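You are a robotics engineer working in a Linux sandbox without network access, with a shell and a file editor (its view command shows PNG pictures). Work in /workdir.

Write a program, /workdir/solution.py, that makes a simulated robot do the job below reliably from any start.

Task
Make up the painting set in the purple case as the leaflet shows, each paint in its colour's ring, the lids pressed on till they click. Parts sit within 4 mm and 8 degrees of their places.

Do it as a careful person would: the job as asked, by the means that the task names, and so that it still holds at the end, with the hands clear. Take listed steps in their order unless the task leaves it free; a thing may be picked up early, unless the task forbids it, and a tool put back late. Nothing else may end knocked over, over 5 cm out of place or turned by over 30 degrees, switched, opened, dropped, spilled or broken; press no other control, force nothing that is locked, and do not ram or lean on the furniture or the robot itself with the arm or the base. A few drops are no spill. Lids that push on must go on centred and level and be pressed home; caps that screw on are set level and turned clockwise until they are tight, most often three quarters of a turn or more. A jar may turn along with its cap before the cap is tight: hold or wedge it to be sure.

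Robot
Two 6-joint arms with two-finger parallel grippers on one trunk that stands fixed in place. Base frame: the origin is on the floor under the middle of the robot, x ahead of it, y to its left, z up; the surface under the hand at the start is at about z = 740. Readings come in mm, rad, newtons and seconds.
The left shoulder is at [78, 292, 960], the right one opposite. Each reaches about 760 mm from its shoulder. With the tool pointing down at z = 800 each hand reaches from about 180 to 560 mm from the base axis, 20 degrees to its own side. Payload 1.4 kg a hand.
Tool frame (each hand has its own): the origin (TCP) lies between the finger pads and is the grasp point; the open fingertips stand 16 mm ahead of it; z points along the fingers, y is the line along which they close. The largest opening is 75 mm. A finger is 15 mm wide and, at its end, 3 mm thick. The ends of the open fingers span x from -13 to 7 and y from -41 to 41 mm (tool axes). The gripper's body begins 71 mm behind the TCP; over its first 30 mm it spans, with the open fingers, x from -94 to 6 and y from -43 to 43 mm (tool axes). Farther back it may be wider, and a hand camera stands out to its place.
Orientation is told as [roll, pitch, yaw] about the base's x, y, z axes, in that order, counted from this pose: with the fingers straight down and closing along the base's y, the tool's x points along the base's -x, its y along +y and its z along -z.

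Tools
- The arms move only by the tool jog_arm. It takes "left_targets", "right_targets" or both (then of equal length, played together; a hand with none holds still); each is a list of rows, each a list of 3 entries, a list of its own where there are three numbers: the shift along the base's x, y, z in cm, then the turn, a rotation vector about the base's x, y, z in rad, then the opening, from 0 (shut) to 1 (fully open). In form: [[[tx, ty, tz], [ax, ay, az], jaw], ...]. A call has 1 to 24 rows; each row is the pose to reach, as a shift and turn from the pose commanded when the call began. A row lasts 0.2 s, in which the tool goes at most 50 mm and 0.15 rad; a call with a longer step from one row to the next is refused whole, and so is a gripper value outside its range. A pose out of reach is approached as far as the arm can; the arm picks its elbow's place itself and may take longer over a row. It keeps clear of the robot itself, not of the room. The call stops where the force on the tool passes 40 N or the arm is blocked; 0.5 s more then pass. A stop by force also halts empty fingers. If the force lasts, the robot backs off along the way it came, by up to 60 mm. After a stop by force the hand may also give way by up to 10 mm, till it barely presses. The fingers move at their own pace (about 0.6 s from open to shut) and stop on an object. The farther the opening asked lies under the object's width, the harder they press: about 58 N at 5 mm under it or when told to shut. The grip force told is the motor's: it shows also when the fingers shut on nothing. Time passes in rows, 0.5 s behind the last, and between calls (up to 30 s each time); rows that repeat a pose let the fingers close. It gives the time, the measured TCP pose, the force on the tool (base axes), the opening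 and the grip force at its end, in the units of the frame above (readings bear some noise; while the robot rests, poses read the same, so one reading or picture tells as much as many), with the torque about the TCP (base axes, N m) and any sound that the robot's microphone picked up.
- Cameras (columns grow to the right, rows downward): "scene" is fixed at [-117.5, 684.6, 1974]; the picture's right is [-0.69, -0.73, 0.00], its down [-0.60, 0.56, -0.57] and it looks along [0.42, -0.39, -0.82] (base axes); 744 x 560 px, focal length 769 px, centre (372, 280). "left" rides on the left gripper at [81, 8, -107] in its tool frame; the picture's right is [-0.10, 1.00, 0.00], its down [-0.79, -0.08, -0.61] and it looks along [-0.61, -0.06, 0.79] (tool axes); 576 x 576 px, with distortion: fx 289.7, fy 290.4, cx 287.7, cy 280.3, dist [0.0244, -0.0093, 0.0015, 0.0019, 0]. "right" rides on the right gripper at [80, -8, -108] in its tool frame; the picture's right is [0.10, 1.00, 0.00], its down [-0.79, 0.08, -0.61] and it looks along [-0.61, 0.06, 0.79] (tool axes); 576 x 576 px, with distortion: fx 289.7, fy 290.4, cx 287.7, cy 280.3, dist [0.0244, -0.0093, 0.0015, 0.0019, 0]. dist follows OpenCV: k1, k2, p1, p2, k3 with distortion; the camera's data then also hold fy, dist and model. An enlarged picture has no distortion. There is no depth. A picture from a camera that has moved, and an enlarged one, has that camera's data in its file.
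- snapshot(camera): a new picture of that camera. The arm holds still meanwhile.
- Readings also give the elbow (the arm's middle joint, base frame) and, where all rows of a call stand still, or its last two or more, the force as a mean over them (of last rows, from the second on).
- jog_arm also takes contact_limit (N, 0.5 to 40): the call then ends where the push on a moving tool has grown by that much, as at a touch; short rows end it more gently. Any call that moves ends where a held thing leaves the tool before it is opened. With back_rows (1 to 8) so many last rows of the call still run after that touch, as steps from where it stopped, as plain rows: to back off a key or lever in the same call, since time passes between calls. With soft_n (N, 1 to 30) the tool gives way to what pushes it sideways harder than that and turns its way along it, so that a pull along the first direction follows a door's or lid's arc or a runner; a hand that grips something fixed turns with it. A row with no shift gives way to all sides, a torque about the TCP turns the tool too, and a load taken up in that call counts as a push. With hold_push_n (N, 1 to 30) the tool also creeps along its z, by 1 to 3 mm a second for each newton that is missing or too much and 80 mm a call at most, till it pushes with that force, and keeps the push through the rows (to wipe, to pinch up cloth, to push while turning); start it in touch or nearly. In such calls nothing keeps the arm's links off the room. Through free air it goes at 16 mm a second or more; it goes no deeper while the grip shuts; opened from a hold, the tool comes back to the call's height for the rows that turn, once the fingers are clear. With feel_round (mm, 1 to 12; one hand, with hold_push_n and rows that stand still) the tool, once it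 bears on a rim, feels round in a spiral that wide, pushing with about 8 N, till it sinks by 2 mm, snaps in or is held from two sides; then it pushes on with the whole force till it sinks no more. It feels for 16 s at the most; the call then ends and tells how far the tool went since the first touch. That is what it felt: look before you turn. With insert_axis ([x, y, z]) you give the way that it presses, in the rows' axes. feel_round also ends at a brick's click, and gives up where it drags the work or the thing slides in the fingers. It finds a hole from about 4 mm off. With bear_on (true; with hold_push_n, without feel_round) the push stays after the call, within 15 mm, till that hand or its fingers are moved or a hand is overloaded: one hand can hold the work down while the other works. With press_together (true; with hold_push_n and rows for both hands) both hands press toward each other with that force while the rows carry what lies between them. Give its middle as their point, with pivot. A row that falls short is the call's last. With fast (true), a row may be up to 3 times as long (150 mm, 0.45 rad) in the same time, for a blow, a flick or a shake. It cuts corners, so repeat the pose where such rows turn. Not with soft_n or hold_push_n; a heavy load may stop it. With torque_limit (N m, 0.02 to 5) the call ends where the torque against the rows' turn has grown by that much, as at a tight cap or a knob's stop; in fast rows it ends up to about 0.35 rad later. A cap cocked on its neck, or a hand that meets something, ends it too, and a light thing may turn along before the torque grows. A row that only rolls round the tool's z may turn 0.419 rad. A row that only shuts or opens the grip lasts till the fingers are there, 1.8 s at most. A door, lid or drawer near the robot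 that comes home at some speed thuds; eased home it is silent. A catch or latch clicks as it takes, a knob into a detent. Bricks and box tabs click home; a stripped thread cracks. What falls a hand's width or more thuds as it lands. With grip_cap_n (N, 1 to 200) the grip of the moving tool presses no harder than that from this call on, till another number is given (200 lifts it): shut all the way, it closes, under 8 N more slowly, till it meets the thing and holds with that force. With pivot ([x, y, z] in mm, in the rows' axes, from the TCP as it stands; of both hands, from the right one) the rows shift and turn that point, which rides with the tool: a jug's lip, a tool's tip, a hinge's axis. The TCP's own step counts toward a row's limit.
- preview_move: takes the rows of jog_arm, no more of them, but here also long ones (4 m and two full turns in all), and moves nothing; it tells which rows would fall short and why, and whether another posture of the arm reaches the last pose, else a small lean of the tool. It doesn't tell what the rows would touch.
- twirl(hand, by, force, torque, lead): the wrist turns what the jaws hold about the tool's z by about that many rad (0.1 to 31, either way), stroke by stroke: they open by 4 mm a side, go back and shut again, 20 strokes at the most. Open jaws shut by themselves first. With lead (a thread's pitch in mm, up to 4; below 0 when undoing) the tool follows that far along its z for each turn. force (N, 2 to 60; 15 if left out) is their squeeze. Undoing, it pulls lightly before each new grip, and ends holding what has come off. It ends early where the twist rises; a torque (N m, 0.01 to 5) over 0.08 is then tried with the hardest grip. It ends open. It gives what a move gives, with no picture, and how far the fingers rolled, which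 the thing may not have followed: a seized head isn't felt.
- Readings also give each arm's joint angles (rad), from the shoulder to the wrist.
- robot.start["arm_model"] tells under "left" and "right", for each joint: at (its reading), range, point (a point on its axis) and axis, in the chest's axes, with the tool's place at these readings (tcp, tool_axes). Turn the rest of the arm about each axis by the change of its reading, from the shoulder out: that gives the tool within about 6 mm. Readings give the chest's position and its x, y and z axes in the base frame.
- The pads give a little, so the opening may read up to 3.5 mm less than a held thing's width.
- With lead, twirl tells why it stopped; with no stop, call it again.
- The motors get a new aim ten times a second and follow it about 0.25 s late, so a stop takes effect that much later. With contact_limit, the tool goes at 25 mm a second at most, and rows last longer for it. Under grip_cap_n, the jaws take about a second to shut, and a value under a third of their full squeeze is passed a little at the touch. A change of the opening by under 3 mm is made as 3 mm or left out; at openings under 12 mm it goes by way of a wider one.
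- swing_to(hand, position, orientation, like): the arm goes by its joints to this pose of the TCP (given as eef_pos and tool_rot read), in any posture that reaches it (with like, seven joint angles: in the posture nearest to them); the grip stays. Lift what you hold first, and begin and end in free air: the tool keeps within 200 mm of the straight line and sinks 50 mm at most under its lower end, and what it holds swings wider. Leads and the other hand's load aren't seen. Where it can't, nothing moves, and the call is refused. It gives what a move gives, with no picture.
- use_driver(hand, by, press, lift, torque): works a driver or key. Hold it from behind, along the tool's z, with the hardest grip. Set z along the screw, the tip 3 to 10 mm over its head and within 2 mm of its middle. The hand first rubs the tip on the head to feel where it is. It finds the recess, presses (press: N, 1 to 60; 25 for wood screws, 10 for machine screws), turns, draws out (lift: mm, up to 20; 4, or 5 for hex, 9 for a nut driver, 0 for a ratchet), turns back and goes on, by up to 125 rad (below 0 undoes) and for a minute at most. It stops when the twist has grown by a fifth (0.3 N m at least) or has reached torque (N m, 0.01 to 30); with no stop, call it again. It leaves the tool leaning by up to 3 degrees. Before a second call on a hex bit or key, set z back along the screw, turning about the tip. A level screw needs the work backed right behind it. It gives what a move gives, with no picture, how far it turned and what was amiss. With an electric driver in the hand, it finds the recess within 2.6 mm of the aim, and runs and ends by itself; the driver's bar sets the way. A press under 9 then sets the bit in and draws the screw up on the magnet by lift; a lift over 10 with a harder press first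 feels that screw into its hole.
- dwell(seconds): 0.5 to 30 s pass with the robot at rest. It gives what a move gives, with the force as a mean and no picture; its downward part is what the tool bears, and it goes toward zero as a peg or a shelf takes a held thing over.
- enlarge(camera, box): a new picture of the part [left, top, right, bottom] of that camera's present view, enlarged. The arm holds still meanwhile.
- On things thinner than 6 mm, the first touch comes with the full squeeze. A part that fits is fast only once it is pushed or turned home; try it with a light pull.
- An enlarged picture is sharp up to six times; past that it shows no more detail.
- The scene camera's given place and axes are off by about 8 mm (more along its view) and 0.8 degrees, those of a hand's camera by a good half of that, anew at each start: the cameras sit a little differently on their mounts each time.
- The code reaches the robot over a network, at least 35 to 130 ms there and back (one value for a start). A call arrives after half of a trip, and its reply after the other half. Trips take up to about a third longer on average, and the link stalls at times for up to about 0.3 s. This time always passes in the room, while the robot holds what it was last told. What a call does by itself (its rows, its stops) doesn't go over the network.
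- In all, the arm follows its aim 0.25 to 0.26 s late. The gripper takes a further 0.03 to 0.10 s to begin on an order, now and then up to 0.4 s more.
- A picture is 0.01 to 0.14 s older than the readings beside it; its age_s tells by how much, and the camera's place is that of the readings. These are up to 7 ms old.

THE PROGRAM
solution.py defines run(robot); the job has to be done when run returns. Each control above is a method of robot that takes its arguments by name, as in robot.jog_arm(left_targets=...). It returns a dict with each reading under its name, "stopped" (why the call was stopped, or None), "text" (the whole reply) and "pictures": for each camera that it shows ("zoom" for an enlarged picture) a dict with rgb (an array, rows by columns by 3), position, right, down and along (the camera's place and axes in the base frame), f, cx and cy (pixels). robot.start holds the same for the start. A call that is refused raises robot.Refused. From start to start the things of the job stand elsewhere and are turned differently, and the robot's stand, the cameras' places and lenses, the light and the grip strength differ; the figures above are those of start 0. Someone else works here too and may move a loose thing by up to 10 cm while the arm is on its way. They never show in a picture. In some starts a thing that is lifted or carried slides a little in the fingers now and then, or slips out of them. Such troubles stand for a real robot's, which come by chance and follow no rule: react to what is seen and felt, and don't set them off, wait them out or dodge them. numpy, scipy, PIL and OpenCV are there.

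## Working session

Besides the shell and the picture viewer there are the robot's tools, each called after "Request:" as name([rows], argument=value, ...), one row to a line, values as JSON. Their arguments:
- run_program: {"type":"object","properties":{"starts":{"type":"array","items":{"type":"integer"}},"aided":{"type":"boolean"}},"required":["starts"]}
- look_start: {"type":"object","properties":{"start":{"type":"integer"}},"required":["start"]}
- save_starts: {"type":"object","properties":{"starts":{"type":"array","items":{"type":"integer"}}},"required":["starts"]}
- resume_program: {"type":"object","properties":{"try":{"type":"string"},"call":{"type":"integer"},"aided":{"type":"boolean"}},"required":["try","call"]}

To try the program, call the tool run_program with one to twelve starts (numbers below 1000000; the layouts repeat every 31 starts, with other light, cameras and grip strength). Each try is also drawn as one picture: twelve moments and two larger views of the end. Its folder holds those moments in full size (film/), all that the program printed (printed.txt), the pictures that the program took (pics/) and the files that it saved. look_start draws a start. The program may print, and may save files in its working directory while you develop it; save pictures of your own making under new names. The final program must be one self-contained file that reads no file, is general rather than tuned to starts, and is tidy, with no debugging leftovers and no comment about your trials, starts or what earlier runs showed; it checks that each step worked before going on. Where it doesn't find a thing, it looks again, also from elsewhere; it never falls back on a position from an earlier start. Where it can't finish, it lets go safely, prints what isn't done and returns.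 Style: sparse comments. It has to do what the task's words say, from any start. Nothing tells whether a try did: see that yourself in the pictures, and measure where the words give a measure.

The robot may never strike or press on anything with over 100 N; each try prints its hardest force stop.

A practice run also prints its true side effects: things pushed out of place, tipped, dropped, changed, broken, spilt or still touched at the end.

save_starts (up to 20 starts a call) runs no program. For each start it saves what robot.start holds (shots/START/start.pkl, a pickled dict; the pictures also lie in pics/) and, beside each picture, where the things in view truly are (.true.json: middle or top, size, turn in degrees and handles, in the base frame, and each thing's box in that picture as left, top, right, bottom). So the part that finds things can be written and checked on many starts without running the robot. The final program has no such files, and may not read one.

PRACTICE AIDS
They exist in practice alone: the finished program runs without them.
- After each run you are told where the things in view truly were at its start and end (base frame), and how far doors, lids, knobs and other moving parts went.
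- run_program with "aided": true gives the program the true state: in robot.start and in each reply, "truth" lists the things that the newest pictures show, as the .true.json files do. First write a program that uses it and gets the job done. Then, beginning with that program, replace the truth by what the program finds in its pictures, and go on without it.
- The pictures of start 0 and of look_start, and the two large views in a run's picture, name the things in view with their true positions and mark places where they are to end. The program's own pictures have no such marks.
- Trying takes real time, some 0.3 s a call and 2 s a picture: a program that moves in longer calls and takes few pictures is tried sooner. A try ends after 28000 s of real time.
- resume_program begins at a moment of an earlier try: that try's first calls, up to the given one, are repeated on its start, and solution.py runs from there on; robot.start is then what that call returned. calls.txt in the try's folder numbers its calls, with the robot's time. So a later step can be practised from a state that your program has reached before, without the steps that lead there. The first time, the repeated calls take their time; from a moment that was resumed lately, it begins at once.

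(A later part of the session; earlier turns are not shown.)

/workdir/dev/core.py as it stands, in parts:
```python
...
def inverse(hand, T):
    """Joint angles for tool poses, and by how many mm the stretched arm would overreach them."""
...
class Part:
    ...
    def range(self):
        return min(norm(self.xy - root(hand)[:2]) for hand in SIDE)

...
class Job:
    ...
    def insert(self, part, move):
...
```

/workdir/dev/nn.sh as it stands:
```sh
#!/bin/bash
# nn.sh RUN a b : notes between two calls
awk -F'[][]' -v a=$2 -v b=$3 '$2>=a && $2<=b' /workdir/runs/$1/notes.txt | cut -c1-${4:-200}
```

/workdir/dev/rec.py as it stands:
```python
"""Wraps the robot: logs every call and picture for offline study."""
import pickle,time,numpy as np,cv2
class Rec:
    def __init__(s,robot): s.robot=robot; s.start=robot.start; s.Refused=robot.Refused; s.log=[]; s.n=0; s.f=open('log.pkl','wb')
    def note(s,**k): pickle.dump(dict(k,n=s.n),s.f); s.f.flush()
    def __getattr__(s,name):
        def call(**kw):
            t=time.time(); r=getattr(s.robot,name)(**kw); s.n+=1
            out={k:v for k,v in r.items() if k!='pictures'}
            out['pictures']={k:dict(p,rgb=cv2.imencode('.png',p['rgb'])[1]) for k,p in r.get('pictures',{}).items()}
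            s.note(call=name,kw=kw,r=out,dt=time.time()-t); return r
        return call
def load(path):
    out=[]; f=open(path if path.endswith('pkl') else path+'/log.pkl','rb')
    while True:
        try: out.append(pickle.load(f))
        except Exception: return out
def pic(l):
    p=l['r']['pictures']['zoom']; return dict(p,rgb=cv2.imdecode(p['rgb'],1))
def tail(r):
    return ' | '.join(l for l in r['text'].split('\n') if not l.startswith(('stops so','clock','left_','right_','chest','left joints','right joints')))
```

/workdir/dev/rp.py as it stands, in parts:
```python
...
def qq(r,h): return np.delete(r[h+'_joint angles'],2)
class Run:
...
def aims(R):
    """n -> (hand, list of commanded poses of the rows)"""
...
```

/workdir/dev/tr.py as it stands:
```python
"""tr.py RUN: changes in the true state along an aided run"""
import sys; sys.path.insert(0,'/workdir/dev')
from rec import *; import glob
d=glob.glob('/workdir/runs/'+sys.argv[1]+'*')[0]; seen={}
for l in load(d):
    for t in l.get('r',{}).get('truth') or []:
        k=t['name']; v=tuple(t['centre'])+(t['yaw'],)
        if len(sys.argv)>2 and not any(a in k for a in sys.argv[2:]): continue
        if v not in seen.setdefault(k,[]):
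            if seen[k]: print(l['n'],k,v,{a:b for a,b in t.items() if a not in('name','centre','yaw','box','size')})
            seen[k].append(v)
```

```bash
cd /workdir && for s in 10 0 4; do echo "== $s"; grep -A1 "ROWS" runs/025_start$s/notes.txt | grep -v "^--" | paste - - | sed 's/ROWS //; s/\t/\n/' | cut -c1-320; done
```

```text
== 10
[106] lid V0 tilt 52 ux -0.90 
     1.1 -1.0  0.9  6.8 | -2.0 -1.1  1.9  7.3 | -4.8  0.2  4.2  7.9 | -5.2 -0.0  5.3  8.0 | -5.1 -0.6  3.3  7.5 | -4.6  1.0  1.8  6.1 | -5.6  0.7  0.9  4.4 |  1.2 -0.4-13.1  0.8 | -2.0  1.5  1.6  1.7 | -0.1  0.8  1.4  1.2 |
[122] lid V1 tilt 52 ux -0.90 
     2.3 -0.6 -0.7 10.7 |  2.8  0.3 -2.4 10.5 |  2.8  0.4 -3.3 10.4 |  2.1  0.6 -3.6 10.3 |  1.8  0.6 -5.0 10.2 |  1.1  0.8 -5.0 10.0 |  1.1  0.5 -5.5 10.0 |  0.8  0.7 -6.0  8.3 |  0.9  0.7 -6.5  5.6 |  1.1  0.5 -8.0  2.5 | 11.4 -1.0-23.9 -2.6 |  1.1  0.7  1.8  0.2 | -2.7  0.9  3.1  1.4 |
[135] lid V0 tilt 52 ux -0.90 
     2.6  0.6 -0.3  7.0 | -0.7  0.2 -0.4  7.3 | -3.2 -0.8  1.5  7.8 | -3.1  0.1  1.4  7.8 | -3.1  0.0  0.3  7.4 | -2.3  0.0 -2.9  5.7 | -3.4 -0.0 -3.1  4.0 | -1.6  0.7 -7.7  1.6 | -3.3  0.2 -3.6  1.6 | -0.0 -1.4 -7.7  0.5 |
[151] lid V1 tilt 52 ux -0.90 
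     1.7 -0.2  3.9  5.7 |  1.4  0.3  3.1  5.6 |  1.1  0.6  2.4  5.7 |  0.0  0.2  1.4  5.7 | -0.8  0.9  1.2  5.7 | -1.9  1.2  1.4  5.7 | -1.7  0.8  0.9  5.7 | -1.8  1.2  0.5  5.2 | -2.2  1.3  0.3  3.9 |  4.0  1.0-11.4  0.4 | -3.7  0.8  1.3  2.4 | -3.4  0.7  0.0  2.3 | -5.9 -0.6  4.0  3.1 |
[164] lid V0 tilt 52 ux -0.90 
     0.6 -0.3  2.9  7.3 | -1.7 -0.5  1.9  7.4 | -3.8 -0.2  3.2  7.8 | -3.9 -0.2  3.4  7.8 | -4.3 -0.2  2.8  7.5 | -4.0 -1.4  1.0  6.0 | -5.4  0.7  0.8  4.5 |  0.1  0.6-12.1  1.2 | -5.1 -0.3  1.3  2.5 | -3.6  0.3  0.8  2.1 |
[180] lid V1 tilt 52 ux -0.90 
     2.3  0.4  3.7  5.8 |  2.2  0.1  3.6  6.0 |  1.8  0.4  2.8  6.0 |  0.5 -1.3  0.5  6.0 |  0.0  0.5  1.1  5.9 | -1.3  0.4  0.7  5.7 | -1.5  0.3  1.1  5.8 | -2.0  0.3  1.4  5.0 | -2.4  0.7  0.6  3.8 | -0.2 -0.3 -4.6  1.5 |  3.6  1.0-11.8 -0.6 | -4.4 -0.1  0.6  1.8 | -5.3 -1.0  0.8  2.1 |
[193] lid V0 tilt 52 ux -0.90 
     0.6 -0.1  1.8  7.7 | -1.9 -0.3  1.5  7.7 | -4.0  0.5  1.2  8.0 | -4.0  0.4  1.6  8.0 | -4.9  0.3  1.3  7.8 | -4.8 -0.2  0.8  6.6 | -5.0 -0.3  0.1  5.0 | -3.2 -0.1 -5.6  2.3 | -3.4 -0.2 -4.7  1.5 | -6.3  0.1  0.5  2.4 |
[209] lid V1 tilt 52 ux -0.90 
     0.7 -0.2  4.3  6.2 |  0.5 -0.1  2.6  6.1 | -0.3 -0.2  1.1  6.3 | -1.9  0.1  1.7  6.2 | -1.9 -0.0  0.9  6.1 | -2.2  0.2  0.8  6.0 | -2.4 -0.0  1.3  6.0 | -2.8 -0.4  0.8  5.5 | -3.6 -0.2  0.6  4.0 | -4.2  0.2  0.2  2.7 |  3.1  0.5-13.2 -0.5 | -7.2  0.1  2.8  2.7 | -8.2  0.1  3.7  2.9 |
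== 0
[91] lid V0 tilt 34 ux -0.90 
     1.6  0.1  0.4  6.8 | -0.6 -0.2  0.1  7.2 | -4.1  0.6  2.5  7.8 | -3.7 -0.8  2.4  7.8 | -3.2 -0.9 -0.8  6.8 | -2.7 -0.8 -3.3  5.6 | -2.1  2.0 -6.0  3.6 | -1.7 -0.5 -6.1  1.9 | -1.8  1.2 -6.7  0.9 | -1.9  0.6 -6.5  0.3 |
[107] lid V1 tilt 34 ux -0.90 
     3.2  0.2  0.3 10.8 |  3.4 -0.3 -0.6 10.7 |  3.9 -0.2 -1.5 10.6 |  2.8 -0.5 -1.7 10.4 |  1.1  0.3 -1.3 10.6 |  1.0  0.0 -1.3 10.6 |  0.9  0.3 -1.2 10.6 | -0.5  1.9 -1.3  8.7 |  0.2  2.1 -5.9  6.0 |  0.9  2.1 -6.4  3.1 |  0.0  2.3 -7.4  0.9 | -0.5  1.7 -7.1  0.3 | -2.5  0.5 -6.8  0.3 |
[120] lid V0 tilt 34 ux -0.90 
     2.2 -0.2 -0.5  7.2 | -2.0  1.5  0.0  7.5 | -3.2  0.2  0.0  7.8 | -3.2  0.1  0.1  7.8 | -3.7 -0.1 -0.5  7.5 | -2.2 -1.6 -3.8  5.7 | -2.3  1.8 -6.2  4.0 | -2.2  2.0 -7.3  2.3 | -2.2  1.6 -7.4  0.8 | -2.2  1.1 -7.2  0.5 |
[136] lid V1 tilt 34 ux -0.90 
     4.0  0.0 -0.5 10.7 |  3.7 -0.2 -1.5 10.8 |  4.0 -0.4 -1.6 10.7 |  2.2 -0.5 -1.8 10.5 |  0.6 -1.1 -2.0 10.7 |  0.3  0.3 -2.1 10.5 |  0.3  0.2 -2.0 10.5 | -1.0  2.0 -2.7  9.0 |  1.2  2.3 -6.0  6.0 |  0.9  1.6 -7.2  3.0 | -0.1  2.0 -7.9  0.9 | -0.6  1.4 -7.6  0.1 | -2.1  0.6 -7.3  0.3 |
[149] lid V0 tilt 34 ux -0.90 
     3.7  0.1 -0.2  6.8 | -0.0 -0.5 -0.3  7.3 | -4.0  0.2  1.9  7.9 | -3.8 -0.3  1.4  7.8 | -2.7 -1.3  0.2  7.2 | -2.2 -1.1 -2.9  5.8 | -2.3  2.1 -5.6  4.0 | -2.4  2.2 -5.7  2.4 | -1.7  1.6 -7.8  0.9 | -1.8  1.8 -7.5  0.6 |
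[165] lid V1 tilt 34 ux -0.90 
     2.6  0.5 -0.8 11.0 |  3.2 -0.2 -1.2 10.9 |  2.7  0.5 -1.6 11.1 |  2.7  0.3 -1.2 10.7 |  1.6 -0.2 -1.7 10.8 |  0.6  0.9 -1.5 10.8 |  0.6  0.9 -1.3 10.8 | -0.3  2.2 -2.2  9.3 |  1.5  2.5 -5.0  5.8 |  1.5  0.1 -6.9  3.1 |  0.3  1.8 -7.5  1.1 | -0.5  1.6 -7.9  0.2 | -1.2  0.1 -6.9  0.2 |
[178] lid V0 tilt 34 ux -0.90 
     2.4  0.6  0.2  6.8 | -1.4  0.8  0.6  7.3 | -3.2 -1.1  2.1  7.6 | -4.0 -0.6  2.7  7.6 | -4.0 -0.6  0.0  7.0 | -4.2  1.1 -1.5  6.0 | -3.1  1.6 -4.1  3.8 | -3.4  1.8 -5.7  2.0 | -2.1  1.3 -6.8  0.8 | -1.4  1.3 -6.6  0.2 |
[194] lid V1 tilt 34 ux -0.90 
     3.1 -0.2 -0.5 10.9 |  3.6 -0.2 -1.2 10.8 |  3.3 -0.3 -1.1 10.9 |  2.0 -0.0 -1.2 10.8 |  0.7 -0.1 -1.2 10.8 | -0.2  1.2 -1.5 10.8 | -0.2  0.7 -1.3 10.8 |  0.4  2.0 -5.4  8.8 |  1.2  0.9 -6.3  5.7 |  0.4  2.5 -6.6  3.1 | -0.4  2.4 -7.6  1.1 | -1.5  2.1 -6.5  0.2 | -2.0  1.9 -7.1  0.3 |
[223] daisy V0 tilt 40 ux 0.80 
    -2.0  0.8  0.0  8.3 | -0.1 -0.0 -0.4  8.4 |  0.2  0.2 -0.9  8.4 |  0.2  0.1 -0.4  8.4 |  0.9  0.0 -1.1  7.6 |  1.1  0.2 -2.1  5.9 |  1.0  0.7 -4.5  4.0 |  1.2  1.0 -4.9  1.8 |  1.2  1.2 -4.8  0.7 |  1.0  1.2 -5.0  0.1 |
[239] daisy V1 tilt 40 ux 0.80 
    -2.0  0.2  0.8 10.1 | -3.1  0.2 -2.7 10.4 | -3.1  0.4 -3.7 10.4 | -1.5  0.3 -4.0 10.4 | -1.4  0.2 -3.8 10.5 | -1.2  0.3 -3.8 10.8 | -0.9  0.7 -3.3 10.8 | -1.0  0.1 -3.6  8.7 | -0.9 -0.6 -4.9  6.0 | -0.7  0.3 -4.5  3.6 | -0.8 -0.7 -4.9  1.8 | -0.6 -0.7 -5.4  0.8 | -0.6 -0.4 -5.3  0.8 |
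[252] daisy V0 tilt 40 ux 0.80 
    -3.1 -0.0 -1.2  8.3 | -0.5 -0.4 -1.5  7.9 |  0.0 -0.3 -1.5  8.1 |  0.1 -0.4 -1.3  8.3 |  0.7 -0.2 -2.8  7.5 |  0.6  0.0 -3.5  6.0 |  0.8 -0.1 -5.3  3.7 |  1.1 -0.0 -5.1  1.9 |  0.9  0.0 -5.2  0.7 |  0.7  0.2 -5.3  0.2 |
[268] daisy V1 tilt 40 ux 0.80 
    -2.0 -0.0 -0.6 10.1 | -3.1  0.4 -3.8 10.5 | -3.1  0.2 -4.0 10.5 | -1.5 -0.2 -4.1 10.4 | -1.3 -0.4 -4.1 10.5 | -1.2 -0.5 -4.0 10.8 | -1.1 -0.0 -3.5 10.8 | -1.1 -0.3 -3.9  8.8 | -1.0  0.3 -4.6  6.3 | -0.6  0.5 -5.0  3.7 | -0.5  0.0 -5.0  1.6 |  0.5  0.1 -5.2  0.5 |  0.6 -0.1 -4.9  0.1 |
[281] daisy V0 tilt 40 ux -0.80 
    -2.0 -0.6  0.3  7.6 | -1.7 -0.6  0.1  7.7 |  2.5 -0.9 -3.8  7.4 |  2.6 -0.8 -3.9  7.3 |  2.7 -0.5 -4.9  6.6 |  2.3 -0.4 -5.1  5.2 |  1.3 -0.1 -5.4  3.2 |  0.9  0.2 -5.4  1.4 |  0.9  0.3 -5.8 -0.0 |  0.7  0.0 -5.2 -0.3 |
[297] daisy V1 tilt 40 ux -0.80 
    -2.5  0.2  0.1  9.6 | -2.8  0.3 -0.2  9.9 | -2.8 -0.1 -0.2  9.9 | -2.8  0.2 -0.0  9.9 | -2.5 -1.7 -0.4 10.3 | -2.5 -0.4 -0.2 10.4 | -2.5 -0.4 -0.1 10.4 |  3.9 -0.1 -5.8  7.3 |  4.1 -0.9 -5.8  4.5 |  4.2 -0.2 -6.1  2.3 |  4.0 -0.5 -6.0  0.3 |  2.0 -0.1 -6.0 -0.6 |  1.0 -0.8 -5.5 -0.6 |
[310] daisy V0 tilt 40 ux -0.80 
    -1.6 -0.2 -0.8  7.5 | -1.1 -1.1 -1.1  7.7 |  3.1 -1.7 -5.1  7.0 |  3.0 -0.6 -5.1  7.0 |  3.1 -0.6 -5.2  6.5 |  2.5 -0.2 -5.6  5.0 |  2.1 -0.1 -5.6  2.9 |  1.1 -0.3 -5.9  1.3 |  1.1 -0.4 -6.3  0.1 |  1.2 -0.3 -5.9 -0.3 |
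[326] daisy V1 tilt 40 ux -0.80 
    -0.1 -0.5 -2.3  9.2 |  2.0 -0.3 -4.9  8.7 |  1.9 -0.9 -4.9  8.7 |  1.7  0.0 -4.5  8.9 |  1.9  0.1 -4.9  9.1 |  1.9 -1.4 -4.3  9.3 |  2.0 -0.8 -4.7  9.1 |  2.8 -0.3 -5.4  7.3 |  3.4 -0.1 -5.6  4.5 |  3.5  0.5 -5.4  2.1 |  3.6  0.0 -5.7  0.4 |  1.2 -0.1 -5.7 -0.6 |  0.9 -1.2 -5.4 -0.8 |
== 4
[123] lid V0 tilt 34 ux -0.90 
     1.6 -0.0 -0.7  6.9 | -0.8 -0.5 -1.9  7.1 | -3.2 -0.2 -0.4  7.4 | -3.2 -0.3 -0.3  7.4 | -3.5 -0.3 -0.9  7.0 | -3.0 -0.8 -2.0  5.7 | -3.6 -0.5 -1.7  4.2 | -4.0 -0.3 -1.6  2.4 | -4.5  0.0 -0.8  1.4 | -4.3 -1.0 -1.1  1.0 |
[139] lid V1 tilt 34 ux -0.90 
     3.0 -0.1 -1.2 11.2 |  3.3 -0.4 -1.6 11.0 |  3.8  0.2 -2.1 10.9 |  2.5 -0.6 -2.4 10.8 |  0.5  0.1 -3.2 11.0 |  0.5  0.3 -5.5 10.8 |  0.4  0.1 -5.3 10.8 |  0.5  0.0 -5.9  8.7 |  0.9 -1.4 -6.8  5.9 |  1.4 -0.5 -7.4  2.9 |  0.7 -0.3 -7.9  0.9 |  0.4 -0.5 -7.6  0.1 | -1.1 -0.7 -4.8  0.2 |
[152] lid V0 tilt 34 ux -0.90 
     2.0 -0.3 -0.9  7.2 | -1.9 -0.3 -0.9  7.4 | -2.4  0.7 -0.6  7.6 | -3.3 -0.4  0.5  7.8 | -3.4 -0.5 -1.1  7.1 | -3.0 -0.6 -2.0  5.7 | -0.4  0.0 -5.8  3.6 | -0.8  0.6 -7.3  1.9 | -0.6  0.7 -7.4  0.6 | -0.7  0.0 -7.0  0.3 |
[168] lid V1 tilt 34 ux -0.90 
     3.5  0.2 -0.7 10.5 |  3.5 -0.3 -2.0 10.5 |  2.9 -0.4 -2.1 10.8 |  2.4  1.2 -2.0 10.5 |  1.6  0.6 -2.1 10.5 | -0.4  0.8 -2.4 10.8 | -0.2  0.4 -3.0 10.7 |  0.7  0.5 -5.6  8.7 |  1.9 -0.4 -6.1  5.7 |  0.7 -1.6 -6.7  3.1 |  0.9 -1.0 -8.0  1.2 |  0.1 -0.2 -7.9 -0.0 | -1.4 -1.4 -5.5  0.1 |
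[181] lid V0 tilt 34 ux -0.90 
     3.0 -0.2 -1.1  7.1 |  0.0 -0.3 -0.7  7.4 | -4.5 -0.4  1.3  8.2 | -4.4 -0.4  0.8  8.1 | -4.0 -0.7  0.4  7.4 | -2.7 -0.7 -3.2  5.5 | -1.7 -0.4 -6.6  3.7 | -1.4 -0.0 -7.1  2.0 | -1.4 -0.5 -7.8  0.9 | -1.2 -0.1 -7.6  0.5 |
[197] lid V1 tilt 34 ux -0.90 
     2.5 -0.2 -0.3 10.8 |  3.1 -0.3 -1.4 10.8 |  3.1  0.2 -1.3 10.7 |  2.2  0.8 -1.7 10.4 |  0.3 -0.1 -2.9 10.6 | -0.2 -0.1 -4.3 10.5 | -0.2 -0.2 -4.1 10.5 |  0.1  0.6 -5.2  8.4 | -0.5 -1.6 -5.7  6.1 |  0.9 -1.0 -6.8  2.9 |  0.2  1.1 -8.0  0.7 | -0.3  0.4 -8.0  0.0 | -1.0 -2.0 -5.8  0.2 |
[210] lid V0 tilt 34 ux -0.90 
     1.4 -0.6 -1.6  7.4 | -1.1 -0.2 -2.9  7.4 | -3.2 -0.7 -1.9  7.9 | -2.1 -0.4 -3.5  7.7 | -2.2 -0.8 -3.1  7.1 | -2.0 -0.6 -5.5  5.8 | -1.8 -0.0 -6.1  4.1 | -1.4  0.0 -7.0  1.8 | -1.3  0.8 -7.2  0.9 | -1.4 -0.6 -7.6  0.5 |
[226] lid V1 tilt 34 ux -0.90 
     2.7 -0.3  0.6 10.9 |  3.5 -0.3 -1.3 10.8 |  3.3  0.5 -1.7 10.7 |  2.1  0.7 -1.9 10.6 |  1.8  0.1 -1.7 10.7 | -0.4  1.7 -2.1 10.9 | -0.2 -0.0 -2.5 10.9 |  0.8  0.5 -5.7  8.4 |  0.3 -0.9 -6.3  6.1 |  0.5 -1.4 -6.1  3.2 |  0.1  1.4 -7.8  1.0 |  0.0  0.0 -7.5  0.0 | -1.8 -0.3 -5.3  0.3 |
[257] daisy V0 tilt 19 ux -0.80 
    -2.3  1.2  1.3  7.9 |  1.9  0.9 -0.4  7.2 |  1.8  1.1 -0.5  7.5 |  1.9  0.9 -0.8  7.5 |  2.1  0.5 -3.9  6.6 |  1.7  0.4 -5.5  5.3 |  2.2  0.9 -6.5  3.0 |  2.4  0.6 -6.8  0.7 |  2.4  1.0 -6.8 -0.0 |  1.2  1.0 -6.0 -0.6 |
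[273] daisy V1 tilt 19 ux -0.80 
    -2.4  0.2  2.1  9.7 | -0.5  0.5 -0.0  9.4 |  1.5  0.9 -4.5  8.8 |  1.3 -0.0 -3.5  9.0 |  1.4 -1.0 -3.5  9.3 |  2.2  0.3 -3.2  9.2 |  2.2  0.3 -3.1  9.2 |  2.9  0.0 -4.5  7.0 |  3.2  0.6 -5.8  4.6 |  3.6  0.7 -6.0  1.7 |  3.6  0.8 -6.2 -0.0 |  2.6  0.5 -6.3 -1.1 |  0.7  0.0 -5.6 -0.5 |
[286] daisy V0 tilt 19 ux -0.80 
    -3.6 -0.1  1.9  7.9 |  0.6  0.0  0.1  7.4 |  2.0  0.2 -1.3  7.4 |  1.9  0.1 -1.2  7.4 |  2.0 -0.2 -3.8  6.3 |  1.7 -0.1 -5.5  5.1 |  2.0 -0.0 -5.9  3.0 |  2.3 -0.3 -6.3  1.0 |  2.3  0.1 -6.6 -0.1 |  1.5 -0.3 -6.3 -0.6 |
[302] daisy V1 tilt 19 ux -0.80 
    -1.0  0.2 -2.3  9.6 | -0.0 -0.3 -3.6  9.4 |  0.0  0.7 -3.8  9.4 |  0.9  0.5 -3.6  9.2 |  1.4  0.3 -3.8  9.4 |  1.5 -0.9 -4.1  9.6 |  1.4 -0.4 -4.1  9.6 |  2.4  0.2 -5.3  7.5 |  2.8 -0.2 -6.0  4.8 |  2.9  0.9 -6.8  2.2 |  2.9  0.4 -6.8  0.2 |  2.8  0.2 -6.8 -0.7 |  0.1  0.4 -5.5 -0.1 |
[315] daisy V0 tilt 19 ux -0.80 
    -2.2  0.7  1.0  7.6 |  1.5  0.5 -1.6  7.1 |  1.6 -0.4 -1.0  7.4 |  2.0  0.3 -1.7  7.3 |  2.0  0.5 -3.1  6.9 |  1.8 -0.6 -5.7  4.9 |  2.2 -0.4 -6.4  2.7 |  2.3  0.5 -6.4  0.6 |  2.2  0.4 -6.5 -0.2 |  1.6  0.0 -6.7 -0.8 |
[331] daisy V1 tilt 19 ux -0.80 
    -2.1 -0.2  1.6  9.9 | -1.0 -0.1  0.4  9.6 | -1.0  0.3  0.3  9.5 |  1.6  0.0 -2.0  9.1 |  1.6  0.8 -3.7  9.5 |  2.0  0.6 -3.4  9.5 |  1.9  0.3 -3.7  9.5 |  2.8  0.5 -4.9  7.4 |  3.1  0.7 -6.1  4.6 |  3.2  0.9 -6.5  2.2 |  3.2  0.4 -6.8  0.0 |  3.1  0.9 -6.8 -1.0 | -0.1 -0.5 -5.4 -0.2 |
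[344] daisy V0 tilt 19 ux -0.80 
    -1.5  0.5 -0.8  7.8 |  1.5 -0.3 -2.0  7.4 |  1.7  0.2 -2.3  7.7 |  1.7  0.1 -2.4  7.7 |  2.1  0.9 -4.5  6.6 |  2.2  0.2 -5.9  5.4 |  2.2 -1.0 -6.5  3.4 |  2.3  0.9 -6.1  1.2 |  2.5  0.3 -6.6  0.2 |  2.3  0.4 -6.4 -0.5 |
[360] daisy V1 tilt 19 ux -0.80 
    -2.0  0.6  1.2  9.8 |  0.2  0.9 -1.5  9.3 |  1.2  0.2 -3.8  9.1 |  1.1 -0.6 -2.9  9.4 |  1.5  0.8 -3.3  9.4 |  2.8  0.7 -3.3  9.4 |  2.9  0.6 -3.0  9.4 |  3.3  1.2 -4.5  7.3 |  3.5  0.8 -5.6  4.6 |  3.7  1.3 -6.2  1.8 |  3.6  0.7 -6.4  0.1 |  3.4  1.0 -6.6 -0.8 |  0.8  0.8 -3.7 -0.3 |
```

```bash
cd /workdir/dev && python3 - <<'E'
import sys; sys.path.insert(0,'/workdir/dev')
from rp import *
np.set_printoptions(precision=3)
R=Run('025_start10'); A=aims(R)
for n in list(range(96,107))+list(range(117,123)):
    l=R.L[n]
    if n not in A: continue
    h,Ts=A[n]; r=l['r']
    print(n,h,'cmd q',inverse(h,Ts[-1])[0],'read',qq(r,h),r[h+'_eef_pos'],Ts[-1][:3,3].round(1),r[h+'_force'],tail(r)[:60])
E
python3 tr.py 025_start10 red | head -20 | cut -c1-120; ./nn.sh 025_start10 40 96 | grep -E "PLAN|sides|poise"
```

```text
97 left cmd q [ 0.363  1.219  0.988  0.024  1.508 -0.045] read [ 0.36   1.211  0.981  0.033  1.506 -0.047] [679.6, 58.1, 777.9] [677.1  56.3 772.1] [1.0, 0.6, -0.3] 
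98 left cmd q [ 0.364  1.225  0.966  0.021  1.508 -0.045] read [ 0.36   1.222  0.962  0.033  1.506 -0.044] [682.6, 56.9, 778.7] [681.9  54.3 776.8] [-4.8, 2.6, 0.8] 
99 left cmd q [ 0.364  1.23   0.956  0.016  1.508 -0.045] read [ 0.363  1.227  0.953  0.028  1.511 -0.044] [684.7, 54.5, 780.7] [684.7  53.  779.1] [-11.9, 5.0, 2.4] 
100 left cmd q [ 0.364  1.23   0.956  0.016  1.508 -0.045] read [ 0.363  1.227  0.949  0.028  1.51  -0.044] [685.2, 54.6, 781.8] [684.7  53.  779.1] [-3.8, 1.3, 0.5] 
101 left cmd q [ 0.364  1.241  0.929  0.048  1.509 -0.046] read [ 0.361  1.234  0.935  0.044  1.51  -0.044] [685.4, 55.1, 780.0] [684.2  53.2 777.2] [-9.5, 4.4, 1.1] 
102 left cmd q [ 0.365  1.265  0.869  0.11   1.51  -0.047] read [ 0.363  1.253  0.883  0.101  1.508 -0.047] [684.7, 53.7, 779.1] [684.2  53.1 775.2] [-5.1, 1.9, 0.7] 
103 left cmd q [ 0.365  1.303  0.778  0.197  1.511 -0.048] read [ 0.363  1.295  0.777  0.195  1.51  -0.049] [686.9, 53.1, 779.0] [684.8  52.9 773.4] [-10.2, 3.6, 1.7] 
104 left cmd q [ 0.365  1.369  0.627  0.317  1.512 -0.05 ] read [ 0.361  1.374  0.628  0.328  1.508 -0.049] [684.2, 55.6, 766.5] [686.8  52.2 772.1] [2.0, -1.2, -0.9] 
105 left cmd q [ 0.365  1.349  0.628  0.345  1.513 -0.051] read [ 0.365  1.36   0.607  0.347  1.511 -0.049] [687.1, 52.4, 781.1] [684.9  53.1 780.3] [-3.0, 1.9, 1.1] 
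106 left cmd q [ 0.365  1.348  0.628  0.359  1.513 -0.051] read [ 0.363  1.347  0.627  0.351  1.51  -0.049] [685.0, 54.1, 781.1] [682.5  54.1 778.9] [11.0, -4.4, -1.1] 
117 left cmd q [ 0.364  1.224  1.033 -0.045  1.51  -0.048] read [ 0.361  1.211  1.045 -0.068  1.508 -0.044] [679.1, 56.6, 769.6] [675.7  56.6 762.1] [1.1, 0.9, 1.5] 
118 left cmd q [ 0.365  1.252  0.937  0.071  1.511 -0.051] read [ 0.363  1.237  0.953  0.047  1.508 -0.049] [679.5, 56.4, 770.3] [676.2  56.4 762.9] [-5.3, 1.7, 0.9] 
119 left cmd q [ 0.366  1.299  0.81   0.203  1.513 -0.053] read [ 0.363  1.288  0.813  0.19   1.513 -0.051] [680.6, 56.1, 770.2] [676.6  56.2 762.5] [-3.3, 1.7, 1.1] 
120 left cmd q [ 0.366  1.373  0.633  0.34   1.515 -0.055] read [ 0.361  1.382  0.627  0.374  1.513 -0.052] [675.5, 60.1, 756.3] [680.3  54.8 763.1] [10.3, -4.1, -2.4] 
121 left cmd q [ 0.366  1.353  0.631  0.354  1.515 -0.056] read [ 0.365  1.361  0.595  0.374  1.515 -0.052] [685.3, 54.1, 781.2] [681.8  54.3 775.1] [-3.0, 1.3, 1.7] 
122 left cmd q [ 0.366  1.352  0.629  0.339  1.515 -0.056] read [ 0.365  1.351  0.625  0.333  1.513 -0.058] [687.6, 52.8, 782.0] [685.1  53.  778.7] [11.8, -3.9, -2.1] 
52 red paint pot (393.0, -253.0, 755.0, -148.0) {'tilt': 0, 'foot_top_z': [740.0, 770.0]}
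54 red paint pot (675.0, 45.0, 777.0, 174.0) {'tilt': 8, 'foot_top_z': [759.0, 795.0]}
55 red paint pot (674.0, 46.0, 776.0, 174.0) {'tilt': 8, 'foot_top_z': [758.0, 794.0]}
58 red paint pot (674.0, 49.0, 779.0, 174.0) {'tilt': 7, 'foot_top_z': [761.0, 796.0]}
61 red paint pot (677.0, 55.0, 774.0, 174.0) {'tilt': 2, 'foot_top_z': [759.0, 790.0]}
62 red paint pot (675.0, 49.0, 779.0, 174.0) {'tilt': 8, 'foot_top_z': [762.0, 797.0]}
65 red paint pot (678.0, 52.0, 778.0, 174.0) {'tilt': 7, 'foot_top_z': [760.0, 795.0]}
68 red paint pot (676.0, 53.0, 764.0, 174.0) {'tilt': 1, 'foot_top_z': [749.0, 779.0]}
69 red paint pot (676.0, 53.0, 763.0, 174.0) {'tilt': 0, 'foot_top_z': [748.0, 778.0]}
98 red paint pot (677.0, 52.0, 763.0, 175.0) {'tilt': 0, 'foot_top_z': [748.0, 778.0]}
105 red paint pot (677.0, 53.0, 763.0, 175.0) {'tilt': 0, 'foot_top_z': [748.0, 778.0]}
107 red paint pot (676.0, 53.0, 763.0, 175.0) {'tilt': 0, 'foot_top_z': [748.0, 778.0]}
114 red paint pot (676.0, 52.0, 764.0, 173.0) {'tilt': 4, 'foot_top_z': [748.0, 780.0]}
115 red paint pot (677.0, 52.0, 764.0, 173.0) {'tilt': 3, 'foot_top_z': [748.0, 780.0]}
118 red paint pot (677.0, 52.0, 763.0, 173.0) {'tilt': 2, 'foot_top_z': [748.0, 779.0]}
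120 red paint pot (680.0, 51.0, 764.0, 172.0) {'tilt': 4, 'foot_top_z': [748.0, 780.0]}
121 red paint pot (679.0, 52.0, 763.0, 171.0) {'tilt': 0, 'foot_top_z': [748.0, 778.0]}
122 red paint pot (680.0, 52.0, 763.0, 171.0) {'tilt': 0, 'foot_top_z': [748.0, 778.0]}
126 red paint pot (679.0, 51.0, 763.0, 171.0) {'tilt': 0, 'foot_top_z': [748.0, 778.0]}
127 red paint pot (680.0, 51.0, 763.0, 171.0) {'tilt': 0, 'foot_top_z': [748.0, 778.0]}
[46] PLAN red [ 402.2 -258.2] right 55.00 red 19.48
[49] PLAN red [ 398.1 -256.3] right 55.00 red 19.48
[53] sides [inf 4.8]
[60] poise [2.8 2.7 4.7] [ 0.9 -1.  -0.7] miss [0.8 1.3 2.5]
[61] sides [inf 4.3]
[67] poise [1.5 2.4 5.2] [ 0.8 -0.8 -0.1] miss [0.3 0.9 2.8]
[70] PLAN lid [340.4 -56.6] right 0.00 None 34.55
[73] PLAN lid [339.6 -56.4] right 0.00 None 34.55
[81] PLAN lid [ 358.9 -260.3] left 52.00 red 26.54
[88] PLAN lid [ 361.9 -263.5] left 52.00 red 25.54
[92] sides [inf 4.1]
[96] poise [ 1.5 -2.   3.4] [-0.  -0.2 -0.1] miss [ 0.9 -0.6  2.6]
```

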